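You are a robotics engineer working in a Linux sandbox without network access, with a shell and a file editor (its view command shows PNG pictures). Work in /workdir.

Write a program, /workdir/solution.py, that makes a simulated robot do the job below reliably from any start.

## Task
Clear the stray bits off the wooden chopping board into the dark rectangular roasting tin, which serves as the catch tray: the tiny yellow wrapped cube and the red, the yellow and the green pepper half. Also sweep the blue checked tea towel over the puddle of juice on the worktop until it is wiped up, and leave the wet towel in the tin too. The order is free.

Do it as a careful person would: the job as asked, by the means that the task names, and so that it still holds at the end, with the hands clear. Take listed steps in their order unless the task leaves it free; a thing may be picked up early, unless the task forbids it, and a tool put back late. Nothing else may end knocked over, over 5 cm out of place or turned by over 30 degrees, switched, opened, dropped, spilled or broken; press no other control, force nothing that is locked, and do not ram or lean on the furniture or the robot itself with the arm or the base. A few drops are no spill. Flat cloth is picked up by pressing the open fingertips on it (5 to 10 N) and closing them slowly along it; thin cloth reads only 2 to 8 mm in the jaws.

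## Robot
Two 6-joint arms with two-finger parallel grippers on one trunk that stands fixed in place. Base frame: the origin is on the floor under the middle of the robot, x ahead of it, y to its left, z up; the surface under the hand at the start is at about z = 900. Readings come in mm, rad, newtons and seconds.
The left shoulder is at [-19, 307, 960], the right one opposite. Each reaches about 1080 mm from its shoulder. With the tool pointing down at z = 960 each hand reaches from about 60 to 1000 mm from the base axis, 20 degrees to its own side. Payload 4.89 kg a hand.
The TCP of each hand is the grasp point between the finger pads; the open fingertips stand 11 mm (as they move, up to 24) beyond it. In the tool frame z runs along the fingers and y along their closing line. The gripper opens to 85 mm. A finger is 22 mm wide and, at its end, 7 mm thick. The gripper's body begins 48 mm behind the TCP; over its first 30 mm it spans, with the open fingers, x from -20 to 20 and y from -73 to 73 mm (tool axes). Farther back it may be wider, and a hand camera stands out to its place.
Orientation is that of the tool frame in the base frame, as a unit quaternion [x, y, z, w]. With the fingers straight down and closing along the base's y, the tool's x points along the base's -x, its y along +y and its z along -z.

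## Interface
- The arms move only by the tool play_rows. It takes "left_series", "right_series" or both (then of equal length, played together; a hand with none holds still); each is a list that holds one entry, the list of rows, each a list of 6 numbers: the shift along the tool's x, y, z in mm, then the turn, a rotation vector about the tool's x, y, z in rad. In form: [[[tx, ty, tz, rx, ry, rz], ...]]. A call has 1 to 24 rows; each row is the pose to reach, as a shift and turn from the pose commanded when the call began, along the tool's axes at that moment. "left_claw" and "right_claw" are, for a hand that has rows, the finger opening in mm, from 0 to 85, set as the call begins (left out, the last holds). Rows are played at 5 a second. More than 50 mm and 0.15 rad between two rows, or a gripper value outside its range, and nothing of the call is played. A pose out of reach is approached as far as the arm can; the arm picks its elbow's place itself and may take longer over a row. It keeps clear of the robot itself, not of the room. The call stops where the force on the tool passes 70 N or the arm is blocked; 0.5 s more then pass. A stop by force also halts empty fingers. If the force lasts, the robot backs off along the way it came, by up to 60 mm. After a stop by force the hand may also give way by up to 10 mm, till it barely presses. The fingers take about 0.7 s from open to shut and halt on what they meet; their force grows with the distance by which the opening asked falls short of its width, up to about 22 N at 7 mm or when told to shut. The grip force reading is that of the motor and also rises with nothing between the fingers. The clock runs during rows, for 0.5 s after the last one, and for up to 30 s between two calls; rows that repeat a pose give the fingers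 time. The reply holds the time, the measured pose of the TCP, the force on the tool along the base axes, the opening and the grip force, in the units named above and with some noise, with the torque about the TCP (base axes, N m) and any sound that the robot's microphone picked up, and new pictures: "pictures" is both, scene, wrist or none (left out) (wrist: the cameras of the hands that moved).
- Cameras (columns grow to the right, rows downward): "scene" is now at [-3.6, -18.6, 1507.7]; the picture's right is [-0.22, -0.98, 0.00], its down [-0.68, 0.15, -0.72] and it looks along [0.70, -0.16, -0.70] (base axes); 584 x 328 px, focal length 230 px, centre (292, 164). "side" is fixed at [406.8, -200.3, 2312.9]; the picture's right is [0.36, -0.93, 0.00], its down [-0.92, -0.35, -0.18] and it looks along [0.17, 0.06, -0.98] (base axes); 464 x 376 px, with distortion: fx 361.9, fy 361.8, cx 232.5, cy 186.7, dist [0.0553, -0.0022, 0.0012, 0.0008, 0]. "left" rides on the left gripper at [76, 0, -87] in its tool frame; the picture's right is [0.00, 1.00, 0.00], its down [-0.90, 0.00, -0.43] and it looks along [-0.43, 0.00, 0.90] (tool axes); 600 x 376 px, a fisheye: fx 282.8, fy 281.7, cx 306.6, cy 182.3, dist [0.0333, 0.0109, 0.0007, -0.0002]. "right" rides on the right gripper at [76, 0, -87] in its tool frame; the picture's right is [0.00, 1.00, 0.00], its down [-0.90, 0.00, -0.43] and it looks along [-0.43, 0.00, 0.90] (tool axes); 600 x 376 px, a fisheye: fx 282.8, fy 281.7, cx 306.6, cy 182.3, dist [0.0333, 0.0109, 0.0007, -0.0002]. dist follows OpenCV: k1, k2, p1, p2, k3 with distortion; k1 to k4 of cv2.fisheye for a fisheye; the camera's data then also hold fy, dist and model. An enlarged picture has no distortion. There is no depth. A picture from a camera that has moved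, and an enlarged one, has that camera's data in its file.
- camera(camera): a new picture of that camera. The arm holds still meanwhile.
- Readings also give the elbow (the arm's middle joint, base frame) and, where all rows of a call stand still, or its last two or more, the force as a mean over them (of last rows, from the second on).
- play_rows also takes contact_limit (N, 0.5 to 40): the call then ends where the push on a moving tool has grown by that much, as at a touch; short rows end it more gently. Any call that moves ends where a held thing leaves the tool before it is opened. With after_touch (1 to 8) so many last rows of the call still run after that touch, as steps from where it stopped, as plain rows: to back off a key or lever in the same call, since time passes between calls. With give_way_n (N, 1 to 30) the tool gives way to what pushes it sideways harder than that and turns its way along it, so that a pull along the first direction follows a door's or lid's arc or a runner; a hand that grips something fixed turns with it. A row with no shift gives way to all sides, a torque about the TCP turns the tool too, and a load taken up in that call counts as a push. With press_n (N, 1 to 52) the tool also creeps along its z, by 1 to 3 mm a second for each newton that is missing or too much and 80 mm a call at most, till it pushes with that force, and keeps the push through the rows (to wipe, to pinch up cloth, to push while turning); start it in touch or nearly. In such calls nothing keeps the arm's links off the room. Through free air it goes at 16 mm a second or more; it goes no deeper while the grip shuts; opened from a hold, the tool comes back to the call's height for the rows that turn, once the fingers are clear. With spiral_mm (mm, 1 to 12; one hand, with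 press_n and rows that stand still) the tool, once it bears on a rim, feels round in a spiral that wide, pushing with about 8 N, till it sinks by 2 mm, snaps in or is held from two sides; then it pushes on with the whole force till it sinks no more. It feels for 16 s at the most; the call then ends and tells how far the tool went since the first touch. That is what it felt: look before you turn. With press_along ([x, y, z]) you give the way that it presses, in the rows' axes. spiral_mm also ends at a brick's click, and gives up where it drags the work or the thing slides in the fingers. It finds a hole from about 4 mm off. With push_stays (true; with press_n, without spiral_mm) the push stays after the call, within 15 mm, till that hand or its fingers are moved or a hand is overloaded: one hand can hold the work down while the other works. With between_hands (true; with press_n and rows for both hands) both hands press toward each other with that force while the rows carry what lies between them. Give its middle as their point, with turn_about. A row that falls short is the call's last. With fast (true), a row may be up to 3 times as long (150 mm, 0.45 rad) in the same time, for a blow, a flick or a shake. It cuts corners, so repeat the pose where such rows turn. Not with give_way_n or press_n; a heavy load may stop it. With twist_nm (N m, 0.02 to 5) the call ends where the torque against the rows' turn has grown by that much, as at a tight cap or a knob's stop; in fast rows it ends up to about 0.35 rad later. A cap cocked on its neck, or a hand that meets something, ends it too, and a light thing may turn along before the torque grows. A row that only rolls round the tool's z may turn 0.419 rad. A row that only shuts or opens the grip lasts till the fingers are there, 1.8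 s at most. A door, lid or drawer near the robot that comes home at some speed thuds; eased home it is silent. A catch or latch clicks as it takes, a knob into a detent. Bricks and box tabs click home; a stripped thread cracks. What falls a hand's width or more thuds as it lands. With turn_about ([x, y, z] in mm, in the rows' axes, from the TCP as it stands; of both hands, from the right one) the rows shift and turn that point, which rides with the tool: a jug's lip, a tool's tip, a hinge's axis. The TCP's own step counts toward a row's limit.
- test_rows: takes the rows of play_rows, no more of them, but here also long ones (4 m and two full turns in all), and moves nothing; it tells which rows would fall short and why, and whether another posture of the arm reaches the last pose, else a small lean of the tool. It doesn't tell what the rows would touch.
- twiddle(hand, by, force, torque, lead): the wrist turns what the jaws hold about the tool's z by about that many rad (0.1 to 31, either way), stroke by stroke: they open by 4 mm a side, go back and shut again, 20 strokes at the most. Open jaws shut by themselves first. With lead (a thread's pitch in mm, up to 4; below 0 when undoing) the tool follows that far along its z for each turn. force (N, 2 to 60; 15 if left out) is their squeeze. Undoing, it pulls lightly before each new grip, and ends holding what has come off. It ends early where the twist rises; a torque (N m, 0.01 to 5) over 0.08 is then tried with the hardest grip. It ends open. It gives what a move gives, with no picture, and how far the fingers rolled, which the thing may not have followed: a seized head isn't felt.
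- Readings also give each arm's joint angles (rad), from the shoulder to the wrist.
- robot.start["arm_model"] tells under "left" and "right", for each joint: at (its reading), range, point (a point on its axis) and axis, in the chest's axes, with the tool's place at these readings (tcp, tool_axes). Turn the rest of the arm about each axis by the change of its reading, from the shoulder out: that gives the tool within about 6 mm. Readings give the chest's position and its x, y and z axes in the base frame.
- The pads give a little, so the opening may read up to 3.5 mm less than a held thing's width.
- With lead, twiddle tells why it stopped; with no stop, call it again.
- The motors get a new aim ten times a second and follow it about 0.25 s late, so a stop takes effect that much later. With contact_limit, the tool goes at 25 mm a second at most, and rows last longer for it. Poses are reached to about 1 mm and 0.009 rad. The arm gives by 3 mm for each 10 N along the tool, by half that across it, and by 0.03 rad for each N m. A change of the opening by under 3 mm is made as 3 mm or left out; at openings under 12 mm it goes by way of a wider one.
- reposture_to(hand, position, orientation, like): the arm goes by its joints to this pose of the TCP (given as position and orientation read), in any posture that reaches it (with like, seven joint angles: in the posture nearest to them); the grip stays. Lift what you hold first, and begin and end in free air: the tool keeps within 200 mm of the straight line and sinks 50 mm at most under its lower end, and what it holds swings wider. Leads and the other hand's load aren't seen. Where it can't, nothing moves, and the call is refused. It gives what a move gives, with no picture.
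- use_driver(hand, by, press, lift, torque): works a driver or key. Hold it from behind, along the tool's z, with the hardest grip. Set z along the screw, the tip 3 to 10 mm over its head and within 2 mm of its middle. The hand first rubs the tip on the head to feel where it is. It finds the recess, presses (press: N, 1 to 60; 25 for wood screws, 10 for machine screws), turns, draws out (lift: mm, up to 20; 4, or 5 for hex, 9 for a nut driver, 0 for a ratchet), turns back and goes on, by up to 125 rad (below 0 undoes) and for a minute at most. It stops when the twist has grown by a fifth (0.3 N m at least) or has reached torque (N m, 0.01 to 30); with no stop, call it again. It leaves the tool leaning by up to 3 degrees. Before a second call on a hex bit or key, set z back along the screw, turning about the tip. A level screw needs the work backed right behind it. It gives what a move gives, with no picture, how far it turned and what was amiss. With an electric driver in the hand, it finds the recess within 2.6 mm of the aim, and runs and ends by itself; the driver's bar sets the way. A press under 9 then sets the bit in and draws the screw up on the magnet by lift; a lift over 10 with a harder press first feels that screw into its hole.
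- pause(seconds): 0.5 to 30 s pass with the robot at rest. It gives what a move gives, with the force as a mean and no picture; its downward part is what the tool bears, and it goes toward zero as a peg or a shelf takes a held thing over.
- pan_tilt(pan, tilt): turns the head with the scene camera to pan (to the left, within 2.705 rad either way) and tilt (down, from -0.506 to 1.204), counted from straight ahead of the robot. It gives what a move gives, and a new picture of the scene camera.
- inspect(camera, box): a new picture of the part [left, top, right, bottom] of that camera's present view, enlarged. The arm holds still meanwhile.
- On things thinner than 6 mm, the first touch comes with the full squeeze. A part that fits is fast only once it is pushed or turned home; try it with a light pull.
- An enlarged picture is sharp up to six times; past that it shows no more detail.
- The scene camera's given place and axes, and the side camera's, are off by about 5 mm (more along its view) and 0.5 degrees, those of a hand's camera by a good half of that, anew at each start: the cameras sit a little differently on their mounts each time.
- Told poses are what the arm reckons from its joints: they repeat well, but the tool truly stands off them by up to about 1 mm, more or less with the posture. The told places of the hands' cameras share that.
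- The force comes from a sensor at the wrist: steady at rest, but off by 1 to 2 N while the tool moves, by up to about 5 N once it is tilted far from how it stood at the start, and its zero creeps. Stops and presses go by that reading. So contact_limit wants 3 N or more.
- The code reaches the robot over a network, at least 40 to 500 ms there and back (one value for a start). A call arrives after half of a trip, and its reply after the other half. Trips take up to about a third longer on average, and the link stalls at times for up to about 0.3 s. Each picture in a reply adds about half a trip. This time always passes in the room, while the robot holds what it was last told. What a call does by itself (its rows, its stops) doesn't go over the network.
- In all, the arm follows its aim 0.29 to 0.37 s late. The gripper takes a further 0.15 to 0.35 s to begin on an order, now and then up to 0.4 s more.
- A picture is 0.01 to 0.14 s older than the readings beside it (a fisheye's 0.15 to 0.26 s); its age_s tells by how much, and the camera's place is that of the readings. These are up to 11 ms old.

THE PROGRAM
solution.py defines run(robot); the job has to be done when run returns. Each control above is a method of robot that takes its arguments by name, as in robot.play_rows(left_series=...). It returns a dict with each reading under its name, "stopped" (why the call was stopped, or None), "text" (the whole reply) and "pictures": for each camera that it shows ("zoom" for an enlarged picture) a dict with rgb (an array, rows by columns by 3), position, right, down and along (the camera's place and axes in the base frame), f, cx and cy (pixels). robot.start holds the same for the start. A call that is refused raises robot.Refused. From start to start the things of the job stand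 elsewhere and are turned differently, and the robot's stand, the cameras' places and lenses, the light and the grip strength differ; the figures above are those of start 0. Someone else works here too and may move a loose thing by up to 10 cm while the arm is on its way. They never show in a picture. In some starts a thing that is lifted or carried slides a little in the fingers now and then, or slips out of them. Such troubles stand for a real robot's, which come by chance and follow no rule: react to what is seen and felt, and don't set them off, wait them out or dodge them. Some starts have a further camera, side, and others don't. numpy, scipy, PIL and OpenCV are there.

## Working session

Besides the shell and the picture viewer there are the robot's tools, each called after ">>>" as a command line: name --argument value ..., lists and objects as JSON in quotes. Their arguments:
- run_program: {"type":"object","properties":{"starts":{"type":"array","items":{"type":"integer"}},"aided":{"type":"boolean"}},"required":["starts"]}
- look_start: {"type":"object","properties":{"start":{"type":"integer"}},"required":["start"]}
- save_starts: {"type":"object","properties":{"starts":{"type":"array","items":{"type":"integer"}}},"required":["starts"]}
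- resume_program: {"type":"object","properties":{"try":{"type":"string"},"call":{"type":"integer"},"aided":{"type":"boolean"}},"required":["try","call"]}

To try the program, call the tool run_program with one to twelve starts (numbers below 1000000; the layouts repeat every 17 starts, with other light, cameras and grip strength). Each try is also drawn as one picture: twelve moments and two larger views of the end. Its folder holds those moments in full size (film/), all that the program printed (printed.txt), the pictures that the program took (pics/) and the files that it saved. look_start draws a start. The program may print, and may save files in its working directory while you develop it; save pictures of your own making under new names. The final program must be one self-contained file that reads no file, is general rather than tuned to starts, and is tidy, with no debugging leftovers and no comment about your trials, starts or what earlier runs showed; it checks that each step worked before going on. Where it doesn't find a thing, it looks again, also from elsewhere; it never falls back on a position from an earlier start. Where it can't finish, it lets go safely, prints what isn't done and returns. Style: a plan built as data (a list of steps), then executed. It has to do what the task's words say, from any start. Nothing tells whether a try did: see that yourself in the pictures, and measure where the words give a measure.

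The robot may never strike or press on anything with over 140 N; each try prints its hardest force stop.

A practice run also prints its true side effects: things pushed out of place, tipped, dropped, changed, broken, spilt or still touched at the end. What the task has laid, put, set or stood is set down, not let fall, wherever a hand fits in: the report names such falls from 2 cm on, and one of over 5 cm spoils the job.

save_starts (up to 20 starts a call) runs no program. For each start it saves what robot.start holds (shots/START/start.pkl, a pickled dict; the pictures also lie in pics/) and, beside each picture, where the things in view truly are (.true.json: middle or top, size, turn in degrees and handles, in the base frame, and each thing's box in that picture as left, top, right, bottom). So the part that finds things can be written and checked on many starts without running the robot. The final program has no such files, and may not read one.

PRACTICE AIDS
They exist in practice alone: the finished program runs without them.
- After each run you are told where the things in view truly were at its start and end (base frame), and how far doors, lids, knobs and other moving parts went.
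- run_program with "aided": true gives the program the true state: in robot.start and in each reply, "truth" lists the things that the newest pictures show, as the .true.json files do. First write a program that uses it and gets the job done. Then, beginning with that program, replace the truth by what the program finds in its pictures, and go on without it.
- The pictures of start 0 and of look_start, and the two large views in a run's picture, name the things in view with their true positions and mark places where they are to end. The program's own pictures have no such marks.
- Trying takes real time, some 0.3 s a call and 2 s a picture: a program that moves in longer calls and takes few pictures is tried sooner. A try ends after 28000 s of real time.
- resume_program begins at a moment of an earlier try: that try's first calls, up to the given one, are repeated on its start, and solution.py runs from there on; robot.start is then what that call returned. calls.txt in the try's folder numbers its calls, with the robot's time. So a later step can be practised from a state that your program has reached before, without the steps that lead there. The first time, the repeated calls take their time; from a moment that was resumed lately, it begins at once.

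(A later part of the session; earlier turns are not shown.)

```bash
cd /workdir && wc -l dev/p1_vision.py dev/p2_job.py && cat dev/p1_vision.py
```

```text
  465 dev/p1_vision.py
  477 dev/p2_job.py
  942 total
"""Clear a chopping board into a roasting tin, wipe up a puddle and leave the towel in the tin.

The right hand does the work. Every picture is redrawn as a top view in base millimetres, in
which things are found by colour, texture and size. Lengths are in mm, angles in rad.
"""
import math
from dataclasses import dataclass

import cv2
import numpy as np
from scipy import ndimage, optimize
from scipy.spatial.transform import Rotation

WORKTOP_Z = 900.0                       # first guess; measured once the camera is calibrated
BOARD_SIZE, BOARD_HEIGHT = (367.0, 248.0), 18.0
TIN_SIZE, TIN_HEIGHT, TIN_FLOOR = (350.0, 270.0), 65.0, 4.0
TIN_RIM, TIN_HANDLE = 8.0, 28.0
MAX_OPENING = 85.0
FINGER_WIDTH = 22.0
CAMERA_AXES = ("right", "down", "along")


@dataclass(frozen=True)
class Kind:
    """What a bit looks like, and how high it is seen and held above what it lies on."""
    colour: str
    area: tuple
    length: tuple
    outline_height: float
    tip_height: float


CUBE = "yellow cube"
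KINDS = {
    CUBE: Kind("wrapper", (450, 1500), (26, 50), 6.0, 2.5),
    "red pepper half": Kind("red", (1500, 4300), (54, 90), 25.0, 6.0),
    "yellow pepper half": Kind("yellow", (2400, 5400), (58, 94), 27.0, 6.0),
    "green pepper half": Kind("green", (1800, 5800), (62, 104), 26.0, 6.0),
}


# ------------------------------------------------------------------------------ geometry

def unit(angle):
    return np.array([math.cos(angle), math.sin(angle)])


def distance(a, b):
    """The distance of two points on the plan."""
    return math.hypot(a[0] - b[0], a[1] - b[1])


def half_turn(angle):
    """The angle of the same line within a quarter turn of zero."""
    return (angle + math.pi / 2) % math.pi - math.pi / 2


def attitude(yaw=0.0, lean=0.0):
    """Fingers down and closing along the base's y, then leant to point ahead, then turned."""
    return Rotation.from_euler("ZY", [yaw, -lean]) * Rotation.from_quat([0, 1, 0, 0])


def tip_reach(opening):
    """How far the fingertips stand beyond the TCP at this opening."""
    return float(np.interp(opening, [0, 25, 40, 56, 72, 85], [24.5, 24, 22.8, 20.3, 16.2, 11]))


@dataclass
class Rectangle:
    centre: np.ndarray
    angle: float
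    size: tuple

    @property
    def axes(self):
        return np.array([unit(self.angle), unit(self.angle + math.pi / 2)])

    def to_base(self, local):
        return self.centre + np.asarray(local) @ self.axes

    def to_local(self, points):
        return (np.asarray(points) - self.centre) @ self.axes.T

    def depth(self, points):
        """How far points lie inside the outline; negative outside."""
        return (np.array(self.size) / 2 - np.abs(self.to_local(points))).min(axis=-1)


def project(picture, points):
    """The columns and rows at which a camera shows points."""
    rays = np.asarray(points, float) - picture["position"]
    x, y, z = (rays @ picture[axis] for axis in CAMERA_AXES)
    if picture.get("model") == "fisheye":
        radius = np.hypot(x, y) + 1e-9
        angle = np.arctan2(radius, z)
        scale = angle * np.polyval([*picture["dist"][::-1], 1], angle ** 2) / radius
    else:
        scale = 1 / np.maximum(z, 1e-3)
    return (picture["f"] * x * scale + picture["cx"],
            picture.get("fy", picture["f"]) * y * scale + picture["cy"])


def hidden_by_hand(picture, points):
    """Which points the gripper hides from its own camera."""
    tcp, rotation, opening = picture["hand"]
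    camera = (picture["position"] - tcp) @ rotation.as_matrix()
    rays = (points - picture["position"]) @ rotation.as_matrix()
    reach = (FINGER_WIDTH / 2 + 2 - camera[0]) / np.minimum(rays[..., 0], -1e-3)
    y, z = np.abs(camera[1] + reach * rays[..., 1]), camera[2] + reach * rays[..., 2]
    finger = (y > 0.35 * opening - 4) & (y < opening / 2 + 16) & (z < tip_reach(opening) + 4)
    return finger | ((y > opening / 2) & (y < 90) & (z < -5)) | (z < -32)


class TopView:
    """A picture redrawn on a level plane: columns run along the base's x, rows along its y."""

    def __init__(self, picture, centre, radius, z, grain=1.0):
        self.z, self.grain, self.eye = z, grain, picture["position"]
        self.origin = np.asarray(centre[:2], float) - radius
        steps = np.arange(0, 2 * radius, grain)
        self.xy = self.origin + np.dstack(np.meshgrid(steps, steps))
        points = np.dstack([self.xy, np.full(self.xy.shape[:2], z)])
        u, v = (a.astype(np.float32) for a in project(picture, points))
        rgb = picture["rgb"].astype(np.float32)
        shrink = grain * picture["f"] / math.dist(self.eye, [*centre[:2], z])
        rgb = cv2.GaussianBlur(rgb, (0, 0), max(0.5, 0.45 * shrink))
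        self.rgb = cv2.remap(rgb, u, v, cv2.INTER_LINEAR, borderMode=cv2.BORDER_REPLICATE)
        self.valid = (u > 1) & (v > 1) & (u < rgb.shape[1] - 2) & (v < rgb.shape[0] - 2)
        if picture.get("model") == "fisheye":
            self.valid &= np.hypot(u - picture["cx"], v - picture["cy"]) < 1.1 * picture["f"]
        if "hand" in picture:
            self.valid &= ~hidden_by_hand(picture, points)
        red, self.light, blue = np.moveaxis(np.log(self.rgb + 6), 2, 0)
        self.redness, self.yellowness = red - self.light, self.light - blue
        # Stone, wood, metal and their shadows all have a tint near zero, in warm or cool light.
        self.tint = self.yellowness - 2 * self.redness
        if self.valid.any():
            self.tint -= np.median(self.tint[self.valid])

    def blur(self, image, mm):
        return cv2.GaussianBlur(image.astype(np.float32), (0, 0), mm / self.grain)

    def morph(self, mask, operation, mm):
        width = 2 * round(mm / self.grain / 2) + 1
        disc = cv2.getStructuringElement(cv2.MORPH_ELLIPSE, (width, width))
        return cv2.morphologyEx(mask.astype(np.uint8), operation, disc) > 0

    def grow(self, mask, mm):
        return self.morph(mask, cv2.MORPH_DILATE, 2 * mm)

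    def solid(self, mask, gap, neck):
        """The mask with gaps and holes filled and with thin parts taken off."""
        filled = ndimage.binary_fill_holes(self.morph(mask & self.valid, cv2.MORPH_CLOSE, gap))
        return self.morph(filled, cv2.MORPH_OPEN, neck)

    def area(self, mask):
        return float(mask.sum()) * self.grain ** 2

    def blobs(self, mask, least_area):
        labels, count = ndimage.label(mask)
        areas = np.bincount(labels.ravel(), minlength=count + 1) * self.grain ** 2
        return [labels == k for k in range(1, count + 1) if areas[k] >= least_area]

    def whole(self, blob):
        """Whether a blob lies all in view."""
        seen = ndimage.binary_erosion(self.valid, iterations=2)
        return (blob & ~seen).sum() * self.grain < 6

    def outline(self, blob):
        contours, _ = cv2.findContours(blob.astype(np.uint8), cv2.RETR_EXTERNAL, cv2.CHAIN_APPROX_NONE)
        return self.origin + max(contours, key=len)[:, 0] * self.grain

    def at_height(self, points, z):
        """Where points of this view truly are if they lie at another height."""
        return self.eye[:2] + (points - self.eye[:2]) * (self.eye[2] - z) / (self.eye[2] - self.z)

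    def shown_at(self, points, z):
        """Where this view shows points that lie at another height."""
        return self.eye[:2] + (points - self.eye[:2]) * (self.eye[2] - self.z) / (self.eye[2] - z)

    def sample(self, image, points):
        columns, rows = np.moveaxis((points - self.origin) / self.grain, -1, 0)
        return ndimage.map_coordinates(np.asarray(image, np.float32), [rows, columns], order=1, mode="nearest")

    def room(self, free):
        """The distance to the nearest place that is not free; negative within such places."""
        return self.grain * (ndimage.distance_transform_edt(free) - ndimage.distance_transform_edt(~free))

    def speckle(self):
        """The usual fine contrast round each place: high on granite, low on smooth things."""
        fine = np.abs(self.light - self.blur(self.light, 4))
        window = 2 * round(7 / self.grain) + 1
        return cv2.medianBlur(np.clip(fine * 1000, 0, 255).astype(np.uint8), window) / 1000


# ------------------------------------------------------------------------------ finding things

def fit_box(view, feature, size, height, step):
    """The box with its top in the view's plane within whose outline a feature rises by about a step.

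    Gives its rectangle and how much of the outline is borne out, from 0 to 1.
    """
    rise = np.dstack(np.gradient(view.blur(feature, 3))[::-1]) * 8 / (view.grain * step)
    rise /= np.sqrt(1 + (rise ** 2).sum(axis=2, keepdims=True))
    rise[view.grow(~view.valid, 8)] = 0
    edges = [(np.roll([side * size[axis] / 2, along], axis), np.roll([-side, 0.0], axis))
             for axis in (0, 1) for side in (-1, 1)
             for along in np.arange(20 - size[1 - axis] / 2, size[1 - axis] / 2 - 19, 4)]
    places, normals = (np.array(part) for part in zip(*edges))
    middle = view.xy.mean(axis=(0, 1))

    def silhouette(box):
        top, inward = box.to_base(places), normals @ box.axes
        foot = view.shown_at(top, view.z - height)
        return np.where(((foot - top) * inward).sum(axis=1, keepdims=True) < 0, foot, top), inward

    def best_place(angle):
        points, inward = silhouette(Rectangle(middle, angle, size))
        cells = np.round((points - middle) / view.grain).astype(int)
        half = np.abs(cells).max()
        kernel = np.zeros((2 * half + 1, 2 * half + 1, 2), np.float32)
        np.add.at(kernel, (cells[:, 1] + half, cells[:, 0] + half), inward)
        score = sum(cv2.filter2D(rise[..., k], -1, kernel[..., k], borderType=cv2.BORDER_CONSTANT)
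                    for k in (0, 1))
        return score.max(), *view.xy.reshape(-1, 2)[score.argmax()], angle

    def misfit(guess):
        points, inward = silhouette(Rectangle(guess[:2], guess[2] / 200, size))
        return -sum(view.sample(rise[..., k], points) @ inward[:, k] for k in (0, 1)) / len(points)

    _, x, y, angle = max(best_place(angle) for angle in np.radians(np.arange(0, 180, 3)))
    start = np.array([x, y, 200 * angle])
    result = optimize.minimize(misfit, start, method="Nelder-Mead",
                               options={"initial_simplex": start + 4 * np.eye(4, 3), "xatol": 0.2})
    return Rectangle(result.x[:2], result.x[2] / 200 % math.pi, size), -result.fun


def stands_out(view, feature, box, step):
    """Whether a feature is clearly higher just inside a rectangle than round it."""
    depth = box.depth(view.xy)
    inside, around = (view.valid & (np.abs(depth - middle) < 15) for middle in (20, -30))
    return inside.any() and around.any() and np.median(feature[inside]) > np.median(feature[around]) + step


def find_tin(picture, near, radius, worktop):
    view = TopView(picture, near, radius, worktop + TIN_HEIGHT, 3.0)
    rim, quality = fit_box(view, -view.light, tuple(side - TIN_RIM for side in TIN_SIZE), TIN_HEIGHT, 0.5)
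    if quality < 0.3 or not stands_out(view, -view.light, rim, 0.25):
        return None
    return Rectangle(rim.centre, rim.angle, TIN_SIZE)


def find_board(picture, near, radius, worktop):
    view = TopView(picture, near, radius, worktop + BOARD_HEIGHT, 3.0)
    warmth = view.redness + view.yellowness
    board, quality = fit_box(view, warmth, BOARD_SIZE, 0.0, 0.3)
    return board if quality > 0.3 and stands_out(view, warmth, board, 0.2) else None


@dataclass
class Patch:
    """A flat thing as one top view shows it."""
    view: TopView
    mask: np.ndarray

    @property
    def points(self):
        return self.view.xy[self.mask]

    @property
    def centre(self):
        return self.points.mean(axis=0)

    @property
    def angle(self):
        """The direction of its long side."""
        _, (width, height), degrees = cv2.minAreaRect(self.view.outline(self.mask).astype(np.float32))
        return half_turn(math.radians(degrees + (90 if width < height else 0)))


def cloth_mask(view):
    blue = (view.yellowness < -0.2) & (view.yellowness + view.redness < -0.33)
    return view.solid(view.morph(blue, cv2.MORPH_OPEN, 4), 30, 14)


def find_towel(picture, near, radius, z):
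    view = TopView(picture, near, radius, z, 2.0)
    blobs = view.blobs(cloth_mask(view), 8000)
    return Patch(view, max(blobs, key=np.sum)) if blobs else None


def juice_mask(view):
    """What has the faint yellow tint of juice."""
    tint = view.blur(view.tint, 2.5)
    return view.valid & (tint > 0.12) & ~view.grow(cloth_mask(view), 8)


def find_puddle(picture, near, radius, worktop):
    """A smooth, tinted patch that has speckled worktop of like brightness all round it."""
    view = TopView(picture, near, radius, worktop, 2.0)
    speckle, best, least = view.speckle(), None, 0.8
    for blob in view.blobs(view.solid(juice_mask(view), 8, 8), 800):
        ring = view.grow(blob, 30) & ~view.grow(blob, 10) & view.valid
        if not view.whole(blob) or np.percentile(view.tint[blob], 90) > 0.6:
            continue
        if np.abs(np.percentile(view.light[ring], [25, 75]) - np.median(view.light[blob])).max() > 0.5:
            continue
        if abs(np.median(view.redness[ring]) - np.median(view.redness[blob])) > 0.15:
            continue
        smoothness = np.median(speckle[blob]) / (np.percentile(speckle[ring], 25) + 1e-3)
        if smoothness < least:
            best, least = Patch(view, blob), smoothness
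    return best


@dataclass
class Bit:
    name: str
    view: TopView
    mask: np.ndarray
    outline: np.ndarray
    centre: np.ndarray
    support: float


def find_bits(view, support_at):
    """Everything in a view that has the colour and size of one of the bits."""
    green = (view.tint > 0.45) & (view.redness < -0.03)
    masks = {
        "red": view.solid((view.tint < -0.6) & (view.redness > 0.55), 5, 9),
        "green": view.solid(green, 5, 15),
        "yellow": view.solid((view.tint > 0.4) & ~green, 5, 21),
    }
    large = np.zeros_like(view.valid)
    for mask in masks.values():
        for blob in view.blobs(mask, KINDS[CUBE].area[1]):
            large |= blob
    masks["wrapper"] = view.solid((view.tint > 0.3) & ~view.grow(large, 3), 17, 7)
    bits = []
    for name, kind in KINDS.items():
        for blob in view.blobs(masks[kind.colour], kind.area[0]):
            support = support_at(view.at_height(view.xy[blob].mean(axis=0), view.z + kind.outline_height))
            outline = view.at_height(view.outline(blob), support + kind.outline_height)
            polygon = outline.astype(np.float32)
            area, length = cv2.contourArea(polygon), 2 * cv2.minEnclosingCircle(polygon)[1]
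            if not (kind.area[0] < area < kind.area[1] and kind.length[0] < length < kind.length[1]):
                continue
            if not view.whole(blob) or area < 0.85 * cv2.contourArea(cv2.convexHull(polygon)):
                continue
            if name == CUBE and np.percentile(view.tint[blob], 90) < 0.5:
                continue
            centre = view.at_height(view.xy[blob].mean(axis=0), support + kind.outline_height)
            bits.append(Bit(name, view, blob, outline, centre, support))
    return bits


@dataclass
class Grasp:
    centre: np.ndarray
    yaw: float
    width: float
    opening: float
    z: float
    cost: float


def room_round(bit, board):
    """Maps of the room to other things and to anything that is not bare board."""
    view = bit.view
    own = view.grow(bit.mask, 6) | ~view.valid
    on_board = board.depth(view.xy)
    plain = np.abs(view.blur(view.tint, 1)) < 0.25
    sharp = np.abs(view.light - view.blur(view.light, 2)) > 0.07
    sharp = view.solid(sharp & ~own & (on_board > 4), 9, 3)
    wood = plain & ~sharp & (on_board > 0)
    stone = plain & (view.speckle() > 0.035) & (on_board < 0)
    free = view.morph(wood | stone | own, cv2.MORPH_CLOSE, 3)
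    return view.room(free), view.room(wood | own)


def plan_grasp(bit, board, keep_yaw=None, avoid=()):
    """The way to close the fingers on a bit that is narrow, square to its sides and roomy."""
    kind, view = KINDS[bit.name], bit.view
    room, bare_room = room_round(bit, board)
    local = bit.outline - bit.centre

    def sides(yaw, shift, half):
        across, closing = local @ unit(yaw), local @ unit(yaw + math.pi / 2)
        strip = closing[np.abs(across - np.clip(shift, across.min() + 1, across.max() - 1)) <= half]
        return np.array([strip.min(), strip.max()])

    grasps = []
    for yaw in np.radians(np.arange(-90, 90, 3)):
        for shift in (0.0,) if bit.name == CUBE else (-8.0, -4.0, 0.0, 4.0, 8.0):
            low, high = sides(yaw, shift, FINGER_WIDTH / 2)
            width = high - low
            opening = min(MAX_OPENING, width + 22)
            centre = bit.centre + shift * unit(yaw) + (low + high) / 2 * unit(yaw + math.pi / 2)
            slant = (sides(yaw, shift + 7, 3) - sides(yaw, shift - 7, 3)) / 14
            tipping = width - min(np.ptp(sides(yaw + turn, shift, FINGER_WIDTH / 2)) for turn in (-0.2, 0, 0.2))
            fingers = np.array([centre + across * unit(yaw) + side * (opening / 2 + out) * unit(yaw + math.pi / 2)
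                                for side in (-1, 1) for across in (-11, 0, 11) for out in (3, 10)])
            fingers = view.shown_at(fingers, bit.support + kind.outline_height)
            cost = (0.3 * width + 2.5 * max(0, width - 70) + 6 * max(0, width - 77) + 0.6 * abs(shift)
                    + 22 * abs(slant[1] - slant[0]) + 10 * abs(slant.sum()) + 2.5 * tipping
                    + 1.5 * np.clip(10 - view.sample(room, fingers).min(), 0, 25)
                    + 0.5 * np.clip(10 - view.sample(bare_room, fingers).min(), 0, 20)
                    + sum(30 for other in avoid if abs(half_turn(yaw - other)) < 0.3))
            if keep_yaw is not None:
                cost += min(8, 15 * abs(half_turn(yaw - keep_yaw)))
            aim = yaw if keep_yaw is None else keep_yaw + half_turn(yaw - keep_yaw)
            z = bit.support + kind.tip_height + tip_reach(width)
            grasps.append(Grasp(centre, aim, width, opening, z, cost))
    return min(grasps, key=lambda grasp: grasp.cost)


def remounted(picture, correction):
    """The picture with its camera shifted and turned along and about its own axes."""
    axes = np.array([picture[axis] for axis in CAMERA_AXES])
    turned = Rotation.from_rotvec(correction[3:6]).as_matrix().T @ axes
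    return {**picture, "position": picture["position"] + correction[:3] @ axes, **dict(zip(CAMERA_AXES, turned))}


def calibrate(pictures, centre, worktop):
    """The camera's mounting error and the worktop's height that make views of the stone agree."""
    patch, slack = 18, 24
    views = [TopView(picture, centre, 150, worktop) for picture in pictures]
    fine = [view.light - view.blur(view.light, 6) for view in views]
    matches = []
    for k in range(1, len(views)):
        usable = ~views[0].grow(~(views[0].valid & views[k].valid), patch + 8)
        for row in range(patch + slack, 300 - patch - slack, 20):
            for column in range(patch + slack, 300 - patch - slack, 20):
                if not usable[row, column]:
                    continue
                wanted, searched = (image[row - half:row + half + 1, column - half:column + half + 1]
                                    for image, half in ((fine[0], patch), (fine[k], patch + slack)))
                score = cv2.matchTemplate(searched, wanted, cv2.TM_CCOEFF_NORMED)
                j, i = np.unravel_index(score.argmax(), score.shape)
                if score[j, i] > 0.7 and 0 < min(i, j) and max(i, j) < 2 * slack:
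                    lines = score[j, i - 1:i + 2], score[j - 1:j + 2, i]
                    peak = np.array([i, j]) + [(a - c) / (2 * (a - 2 * b + c)) for a, b, c in lines]
                    place = views[0].xy[row, column]
                    matches.append((k, *place, *(place + peak - slack)))
    if len(matches) < 60 or len({match[0] for match in matches}) < 2:
        return None
    matches = np.array(matches)

    def landing(k, places, guess):
        told, true = pictures[k], remounted(pictures[k], guess)
        rays = np.c_[places, np.full(len(places), worktop)] - told["position"]
        rays = rays @ np.array([told[a] for a in CAMERA_AXES]).T @ np.array([true[a] for a in CAMERA_AXES])
        return true["position"][:2] + rays[:, :2] * (worktop + guess[6] - true["position"][2]) / rays[:, 2:]

    def misfit(guess):
        pairs = [(k, matches[matches[:, 0] == k]) for k in range(1, len(views))]
        return np.concatenate([(landing(0, pair[:, 1:3], guess) - landing(k, pair[:, 3:5], guess)).ravel()
                               for k, pair in pairs])

    spread = np.array([3, 3, 3, 0.005, 0.005, 0.005, 4])
    result = optimize.least_squares(lambda guess: np.r_[misfit(guess), 2 * guess / spread], np.zeros(7),
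                                    x_scale=spread, loss="soft_l1")
    if np.median(np.abs(misfit(result.x))) > 1.0:
        return None
    return result.x[:6], worktop + result.x[6]
```

```bash
cd /workdir && cat dev/p2_job.py
```

```text
# ------------------------------------------------------------------------------ the arm

class Unfinished(Exception):
    """A step could not be brought to its end."""


class Arm:
    """One hand with its camera; poses are those of the TCP in the base frame."""

    def __init__(self, robot, side):
        self.robot, self.side, self.reading = robot, side, robot.start
        self.correction = np.zeros(6)
        self.lens = robot.start["pictures"][side]
        self.mount = {axis: self.rotation.inv().apply(self.lens[axis]) for axis in CAMERA_AXES}
        self.camera_offset = self.rotation.inv().apply(self.lens["position"] - self.position)

    @property
    def position(self):
        return np.array(self.reading[f"{self.side}_position"], float)

    @property
    def rotation(self):
        return Rotation.from_quat(self.reading[f"{self.side}_orientation"])

    @property
    def opening(self):
        return self.reading[f"{self.side}_opening"]

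    @property
    def yaw(self):
        x, y, _ = self.rotation.apply([0, 1, 0])
        return math.atan2(-x, y)

    def play(self, poses, opening=None, **options):
        """Play poses as rows; tells whether they all ran."""
        if opening is not None:
            options[f"{self.side}_claw"] = float(opening)
        for first in range(0, len(poses), 24):
            back, start = self.rotation.inv(), self.position
            rows = [np.r_[back.apply(position - start), (back * rotation).as_rotvec()].tolist()
                    for position, rotation in poses[first:first + 24]]
            self.reading = self.robot.play_rows(**{f"{self.side}_series": [rows]}, **options)
            debug(self, options)
            if self.reading["stopped"]:
                return False
        return True

    def move(self, position, rotation=None, step=44.0, opening=None, settle=0):
        """Go in a straight line, easing in and out."""
        start, begin = self.position, self.rotation
        shift = np.asarray(position, float) - start
        turn = np.zeros(3) if rotation is None else (begin.inv() * rotation).as_rotvec()
        count = max(1, math.ceil(max(np.linalg.norm(shift) / step, np.linalg.norm(turn) / 0.135)))
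        speeds = np.r_[0.35, 0.7, np.ones(count - 1), 0.7, 0.35] if count > 1 else np.ones(2)
        shares = np.r_[np.cumsum(speeds) / speeds.sum(), np.ones(settle)]
        return self.play([(start + shift * s, begin * Rotation.from_rotvec(turn * s)) for s in shares], opening)

    def rise(self, z, step=30.0, **options):
        """Go straight up to a height, if the hand is below it."""
        return self.position[2] > z - 3 or self.move([*self.position[:2], z], step=step, **options)

    def feel_down(self, place, z, rotation, limit=4.0):
        """Go down over a place, slowly at the end, until the height is reached or something is touched."""
        top = self.position[2]
        heights = np.r_[np.linspace(top, z + 14, math.ceil(max(0, top - z - 14) / 20) + 1)[1:],
                        np.arange(z + 12, z - 1, -2)]
        heights = heights[heights <= max(top, z)]
        return self.play([(np.array([*place[:2], height]), rotation) for height in heights], contact_limit=limit)

    def set_fingers(self, opening, rows=3, **options):
        return self.play([(self.position, self.rotation)] * rows, opening, **options)

    def rub(self, places, force, step=16.0):
        """Slide through places on a level surface, pressing on it."""
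        for place in places:
            start = self.position
            end = np.array([*place, start[2]])
            count = max(2, math.ceil(distance(start, end) / step))
            for part in np.array_split(np.linspace(start, end, count + 1)[1:], math.ceil(count / 24)):
                z, rotation = self.position[2], attitude(self.yaw)
                if not self.play([(np.array([*point[:2], z]), rotation) for point in part], press_n=force):
                    return False
        return True

    def seen_by_hand(self, picture):
        return remounted({**picture, "hand": (self.position, self.rotation, self.opening)}, self.correction)

    def wide_picture(self):
        return self.seen_by_hand(self.robot.camera(camera=self.side)["pictures"][self.side])

    def close_picture(self, centre, radius):
        """An enlarged picture of a level disc."""
        camera = {**self.lens, **{axis: self.rotation.apply(way) for axis, way in self.mount.items()},
                  "position": self.position + self.rotation.apply(self.camera_offset)}
        rim = np.asarray(centre, float) + [[*radius * unit(k * math.pi / 6), 0] for k in range(12)]
        rows, columns = self.lens["rgb"].shape[:2]
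        u, v = project(camera, rim)
        box = [int(np.clip(u.min(), 0, columns - 40)), int(np.clip(v.min(), 0, rows - 40)),
               int(np.clip(u.max(), 40, columns - 1)), int(np.clip(v.max(), 40, rows - 1))]
        return self.seen_by_hand(self.robot.inspect(camera=self.side, box=box)["pictures"]["zoom"])


# ------------------------------------------------------------------------------ the job

CARRY_HEIGHT = 120.0                    # of the TCP over the worktop; takes a bit over the tin's rim
HOVER_HEIGHT = 145.0
TOWEL_CARRY_HEIGHT = 340.0
CLOTH_OPENING = (1.5, 22.0)
LOOKOUTS = (                            # TCP and lean for pictures of the right hand's workspace
    ((400, -460, 1320), 0.0),
    ((540, -460, 1280), 0.3),
    ((420, -150, 1300), 0.1),
    ((420, -740, 1280), 0.1),
    ((560, -200, 1260), 0.3),
    ((520, -680, 1220), 0.3),
)


class Job:
    def __init__(self, robot):
        self.robot = robot
        self.arm = Arm(robot, "right")
        self.worktop = WORKTOP_Z
        self.tin = self.board = self.puddle = None
        self.head_shift = np.zeros(2)
        self.last_seen = {}
        self.bystanders = []
        self.holding = None

    # ---- looking

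    def travel(self, position, rotation, opening=None):
        """Take the empty hand somewhere, above everything on the worktop, and let it come to rest."""
        self.arm.rise(self.worktop + CARRY_HEIGHT)
        self.arm.move(position, rotation, opening=opening, settle=1)
        if math.dist(self.arm.position, position) > 3:
            self.arm.move(position, rotation, settle=1)
        return math.dist(self.arm.position, position) < 6

    def look_over(self, place, radius, height=330.0, lean=0.0, yaw=0.0):
        centre = np.array([*place[:2], self.worktop + 20])
        rotation = attitude(yaw, lean)
        self.travel(centre - rotation.apply([0, 0, height]), rotation, MAX_OPENING)
        return self.arm.close_picture(centre, radius)

    def lookout_pictures(self):
        for position, lean in LOOKOUTS:
            self.travel(position, attitude(0, lean), MAX_OPENING)
            yield self.arm.wide_picture(), (position[0] + 60, position[1])

    def support_at(self, place):
        if self.tin.depth(place) > 0:
            return self.worktop + TIN_FLOOR
        return self.worktop + (BOARD_HEIGHT if self.board.depth(place) > 0 else 0)

    def in_tin(self, place):
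        return self.tin.depth(place) > 15

    def bits_in(self, picture, place, radius):
        view = TopView(picture, place, radius, self.worktop + BOARD_HEIGHT)
        return [bit for bit in find_bits(view, self.support_at)
                if self.in_tin(bit.centre) or self.board.depth(bit.centre) > 0
                or not any(name == bit.name and distance(spot, bit.centre) < 30 for name, spot in self.bystanders)]

    def note_bits(self, picture, place, radius):
        """The likeliest bit of each kind in a picture, with its place noted."""
        found = {}
        for bit in self.bits_in(picture, place, radius):
            found.setdefault(bit.name, []).append(bit)
        for name, bits in found.items():
            found[name] = min(bits, key=lambda bit: distance(bit.centre, self.last_seen.get(name, place)))
        debug(self.arm, {bit.name: bit.centre.round().tolist() for bit in found.values()}, False)
        return found

    def look_at_tin(self):
        """Measure the tin from above, and tell which bits lie in and beside it."""
        for lean in (0.0, 0.25, -0.2):
            picture = self.look_over(self.tin.centre, 250, lean=lean)
            tin = find_tin(picture, self.tin.centre, 330, self.worktop)
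            if tin:
                moved, self.tin = distance(tin.centre, self.tin.centre), tin
                debug(self.arm, ('tin', tin.centre.round(), round(math.degrees(tin.angle))), False)
                if moved < 35:
                    return picture
        raise Unfinished("the tin could not be measured")

    def tin_by_head(self):
        picture = self.robot.camera(camera="scene")["pictures"]["scene"]
        return find_tin(picture, self.tin.centre, 330, self.worktop)

    def follow_tin(self):
        """With the hand full, let the head camera tell whether the tin has moved."""
        tin = self.tin_by_head()
        debug(self.arm, ('head', tin and ((tin.centre + self.head_shift).round(), round(math.degrees(tin.angle)))), False)
        if tin is None:
            return False
        tin.centre += self.head_shift
        if distance(tin.centre, self.tin.centre) < 12 and abs(half_turn(tin.angle - self.tin.angle)) < 0.1:
            return False
        self.tin = tin
        return True

    def locate(self, name):
        """Look for a bit where it was last seen, then on the board and in the tin, then all round."""
        last = self.last_seen.get(name, self.board.centre)
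        places = [(last, 0.0), (self.board.centre, 0.0), (self.tin.centre, 0.0), (last, 0.3)]
        places += [(last + 200 * unit(k * math.pi / 2), 0.2) for k in range(4)]
        for place, lean in places:
            bit = self.note_bits(self.look_over(place, 230, lean=lean), place, 240).get(name)
            if bit:
                self.last_seen[name] = bit.centre
                return bit
        raise Unfinished(f"the {name} is nowhere to be seen")

    def locate_towel(self):
        last = self.last_seen["towel"]
        for _ in range(4):
            picture = self.look_over(last, 270, lean=0.3)
            towel = find_towel(picture, last, 380, self.worktop + 10)
            if towel is None:
                towel = next(filter(None, (find_towel(picture, near, 520, self.worktop + 10)
                                           for picture, near in self.lookout_pictures())), None)
            if towel is None:
                break
            moved, last = distance(towel.centre, last), towel.centre
            self.last_seen["towel"] = last
            debug(self.arm, ('towel', last.round(), round(math.degrees(towel.angle)), towel.view.area(towel.mask)), False)
            if moved < 30:
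                return towel
        raise Unfinished("the towel is nowhere to be seen")

    # ---- steps of preparation

    def park_left_hand(self):
        left = Arm(self.robot, "left")
        left.move([380, max(300, left.position[1]), 1290])

    def survey(self):
        for picture, near in self.lookout_pictures():
            self.tin = self.tin or find_tin(picture, near, 520, self.worktop)
            self.board = self.board or find_board(picture, near, 520, self.worktop)
            self.puddle = self.puddle or find_puddle(picture, near, 520, self.worktop)
            towel = find_towel(picture, near, 520, self.worktop + 10)
            if towel:
                self.last_seen["towel"] = towel.centre
            if self.tin and self.board and self.puddle and "towel" in self.last_seen:
                return
        if not (self.tin and self.board):
            raise Unfinished("the tin or the board is nowhere to be seen")

    def calibrate_camera(self):
        """Look at the stone round the puddle from several sides, which also outlines the puddle."""
        if self.puddle is None:
            raise Unfinished("the puddle is nowhere to be seen")
        centre = self.puddle.centre
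        pictures = [self.look_over(centre, 150, height, lean, yaw)
                    for height, lean, yaw in ((230, 0, 0), (200, 0, -1.1), (200, -0.35, 0), (260, 0.2, 1.1))]
        result = calibrate(pictures, centre, self.worktop)
        debug(self.arm, ('calibration', result and (result[0].round(4).tolist(), round(result[1], 1))), False)
        if result is None:
            raise Unfinished("the views of the worktop do not agree")
        self.arm.correction, self.worktop = result
        self.puddle = find_puddle(remounted(pictures[0], self.arm.correction), centre, 150, self.worktop) or self.puddle

    def measure_tin(self):
        self.look_at_tin()
        x, y = self.tin.centre
        eye = self.robot.start["pictures"]["scene"]["position"]
        self.robot.pan_tilt(pan=math.atan2(y, x), tilt=math.atan2(eye[2] - self.worktop, math.hypot(x, y)))
        tin = self.tin_by_head()
        if tin and distance(tin.centre, self.tin.centre) < 25:
            self.head_shift = self.tin.centre - tin.centre

    def measure_board(self):
        """Outline the board, note the bits on it and tell them from look-alikes beside it."""
        for lean in (0.0, 0.25):
            picture = self.look_over(self.board.centre, 240, lean=lean)
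            self.board = find_board(picture, self.board.centre, 330, self.worktop) or self.board
            bits = self.bits_in(picture, self.board.centre, 260)
            for bit in sorted(bits, key=lambda bit: -self.board.depth(bit.centre)):
                if bit.name not in self.last_seen and self.board.depth(bit.centre) > -5:
                    self.last_seen[bit.name] = bit.centre
            self.bystanders += [(bit.name, bit.centre) for bit in bits
                                if bit.name in self.last_seen and self.board.depth(bit.centre) < -5]
            debug(self.arm, (self.board, self.last_seen, self.bystanders), False)
            if all(name in self.last_seen for name in KINDS):
                return

    # ---- the bits

    def clear(self, name):
        failed_yaws = []
        for _ in range(6):
            bit = self.locate(name)
            if self.in_tin(bit.centre):
                return
            if self.pick(bit, failed_yaws) and self.set_down(name):
                bit = self.note_bits(self.look_at_tin(), self.tin.centre, 240).get(name)
                if bit and self.in_tin(bit.centre):
                    self.last_seen[name] = bit.centre
                    return
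        raise Unfinished(f"the {name} could not be moved")

    def pick(self, bit, failed_yaws):
        arm, name = self.arm, bit.name
        grasp = plan_grasp(bit, self.board, avoid=failed_yaws)
        for _ in range(4):
            if not self.travel([*grasp.centre, self.worktop + HOVER_HEIGHT], attitude(grasp.yaw), grasp.opening):
                failed_yaws.append(grasp.yaw)
                return False
            picture = arm.close_picture([*bit.centre, bit.support + 15], 105)
            bit = self.note_bits(picture, bit.centre, 125).get(name)
            if bit is None:
                return False
            self.last_seen[name] = bit.centre
            before, grasp = grasp, plan_grasp(bit, self.board, grasp.yaw, failed_yaws)
            if distance(grasp.centre, before.centre) < 12 and abs(grasp.yaw - before.yaw) < 0.35:
                break
        debug(arm, grasp, False)
        rotation = attitude(grasp.yaw)
        arm.move([*grasp.centre, arm.position[2] - 15], rotation, opening=grasp.opening)
        if not arm.feel_down(grasp.centre, grasp.z, rotation):
            if arm.position[2] > grasp.z + 5:
                failed_yaws.append(grasp.yaw)
                return False
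            arm.move(arm.position + [0, 0, 3])
        self.holding = name
        arm.set_fingers(0, rows=5)
        held = arm.opening
        if 0.6 * grasp.width < held < grasp.width + 12:
            self.held_width, self.held_height = held, arm.position[2] - bit.support
            arm.rise(self.worktop + CARRY_HEIGHT, step=18)
            if self.still_holds_bit():
                return True
        failed_yaws.append(grasp.yaw)
        self.let_go()
        return False

    def still_holds_bit(self):
        if self.arm.reading["stopped"]:
            self.arm.set_fingers(0)
        return self.arm.opening > 0.5 * self.held_width

    def free_place_in_tin(self):
        """A place towards a corner of the tin's floor, clear of the bits that lie there."""
        taken = [place for name, place in self.last_seen.items() if name in KINDS and self.in_tin(place)]
        places = [(along, across) for along in (-86, -43, 0, 43, 86) for across in (-48, 0, 48)]
        return self.tin.to_base(max(places, key=lambda place: 0.1 * abs(place[0]) + 0.05 * abs(place[1]) + min(
            [85] + [distance(self.tin.to_base(place), other) for other in taken])))

    def set_down(self, name):
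        arm = self.arm
        for _ in range(3):
            place, rotation = self.free_place_in_tin(), attitude(half_turn(self.tin.angle - math.pi / 2))
            arm.move([*place, self.worktop + CARRY_HEIGHT], rotation, step=28)
            self.last_seen[name] = arm.position[:2] - [0, 0]
            if not self.still_holds_bit():
                self.let_go()
                return False
            del self.last_seen[name]
            if distance(arm.position, place) < 8 and not self.follow_tin():
                break
        arm.feel_down(place, self.worktop + TIN_FLOOR + self.held_height - 4, rotation)
        self.last_seen[name] = place
        self.let_go()
        return True

    def let_go(self):
        """Open the fingers where they are and draw the hand straight up."""
        self.arm.set_fingers(60 if self.holding == "towel" else min(MAX_OPENING, self.arm.opening + 16), rows=4)
        self.holding = None
        self.arm.rise(self.worktop + CARRY_HEIGHT, step=20)

    # ---- the towel

    def holds_towel(self):
        if self.holding == "towel" and self.arm.reading["stopped"]:
            self.arm.set_fingers(0)
        if self.holding == "towel" and self.arm.opening < CLOTH_OPENING[0]:
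            self.last_seen["towel"] = self.arm.position[:2]
            self.let_go()
        return self.holding == "towel"

    def pinch_towel(self):
        arm = self.arm
        for _ in range(5):
            towel = self.locate_towel()
            place, rotation = towel.centre, attitude(towel.angle)
            self.travel([*place, self.worktop + HOVER_HEIGHT], rotation, MAX_OPENING)
            arm.move([*place, self.worktop + 70], rotation)
            arm.feel_down(place, self.worktop + 8, rotation)
            self.holding = "towel"
            for opening in (MAX_OPENING, 74, 62, 48, 32, 16, 0):
                arm.set_fingers(opening, rows=4, press_n=7)
            if CLOTH_OPENING[0] < arm.opening < CLOTH_OPENING[1]:
                return
            self.let_go()
        raise Unfinished("the towel could not be picked up")

    def juice_left(self, picture):
        view = TopView(picture, self.puddle.centre, 110, self.worktop, 2.0)

        return view.area(juice_mask(view))

    def wipe(self):
        arm = self.arm
        for _ in range(4):
            if not self.holds_towel():
                self.pinch_towel()
            centre = self.puddle.centre
            way = arm.position[:2] - centre
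            lane = Rectangle(centre, math.atan2(way[1], way[0]), (0, 0))
            low, high = lane.to_local(self.puddle.points).min(axis=0), lane.to_local(self.puddle.points).max(axis=0)
            strokes = [lane.to_base([along, across]) for across in np.linspace(low[1] + 14, high[1] - 14, 3)
                       for along in (high[0] + 35, low[0] - 15)] + [lane.to_base([high[0] + 60, 0])]
            arm.rub(strokes, 6)
            arm.rise(self.worktop + TOWEL_CARRY_HEIGHT, step=20)
            if self.holds_towel():
                arm.move([*self.tin.centre, self.worktop + TOWEL_CARRY_HEIGHT], attitude(0), step=25, settle=2)
                left = self.juice_left(arm.close_picture([*centre, self.worktop], 120))
                debug(arm, ('juice', left), False)
                return

    def stow_towel(self):
        arm = self.arm
        for _ in range(4):
            if not self.holds_towel():
                self.pinch_towel()
            arm.rise(self.worktop + TOWEL_CARRY_HEIGHT, step=20)
            for _ in range(3):
                rotation = attitude(self.tin.angle)
                arm.move([*self.tin.centre, self.worktop + TOWEL_CARRY_HEIGHT], rotation, step=25, settle=2)
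                if not self.follow_tin():
                    break
            if not self.holds_towel():
                continue
            arm.move([*self.tin.centre, self.worktop + 130], rotation, step=18)
            arm.feel_down(self.tin.centre, self.worktop + 35, rotation, limit=5)
            self.let_go()
            arm.rise(self.worktop + 220)
            self.look_at_tin()
            return

    def withdraw(self):
        self.travel([self.arm.position[0], self.arm.position[1], self.worktop + 350], attitude(), MAX_OPENING)


def debug(arm, what, move=True):
    r, s = arm.reading, arm.side
    if move:
        print(' t', r['t'], r[s + '_position'], 'yaw', round(math.degrees(arm.yaw)), 'F', r[s + '_contact_force'][2], 'op', r[s + '_opening'], what or '', (r['stopped'] or '')[:110])
    else:
        print('   #', what)


def run(robot):
    job = Job(robot)
    plan = [
        ("move the left hand aside", job.park_left_hand),
        ("find the things", job.survey),
        ("calibrate the hand camera", job.calibrate_camera),
        ("measure the tin", job.measure_tin),
        ("measure the board", job.measure_board),
        *[(f"put the {name} in the tin", lambda name=name: job.clear(name)) for name in KINDS],
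        ("wipe up the puddle", job.wipe),
        ("leave the towel in the tin", job.stow_towel),
        ("withdraw the hand", job.withdraw),
    ]
    for title, step in plan:
        print("==", title)
        try:
            step()
        except Unfinished as trouble:
            print(f"Not done: {title} ({trouble}).")
    print("." * 1500)
```

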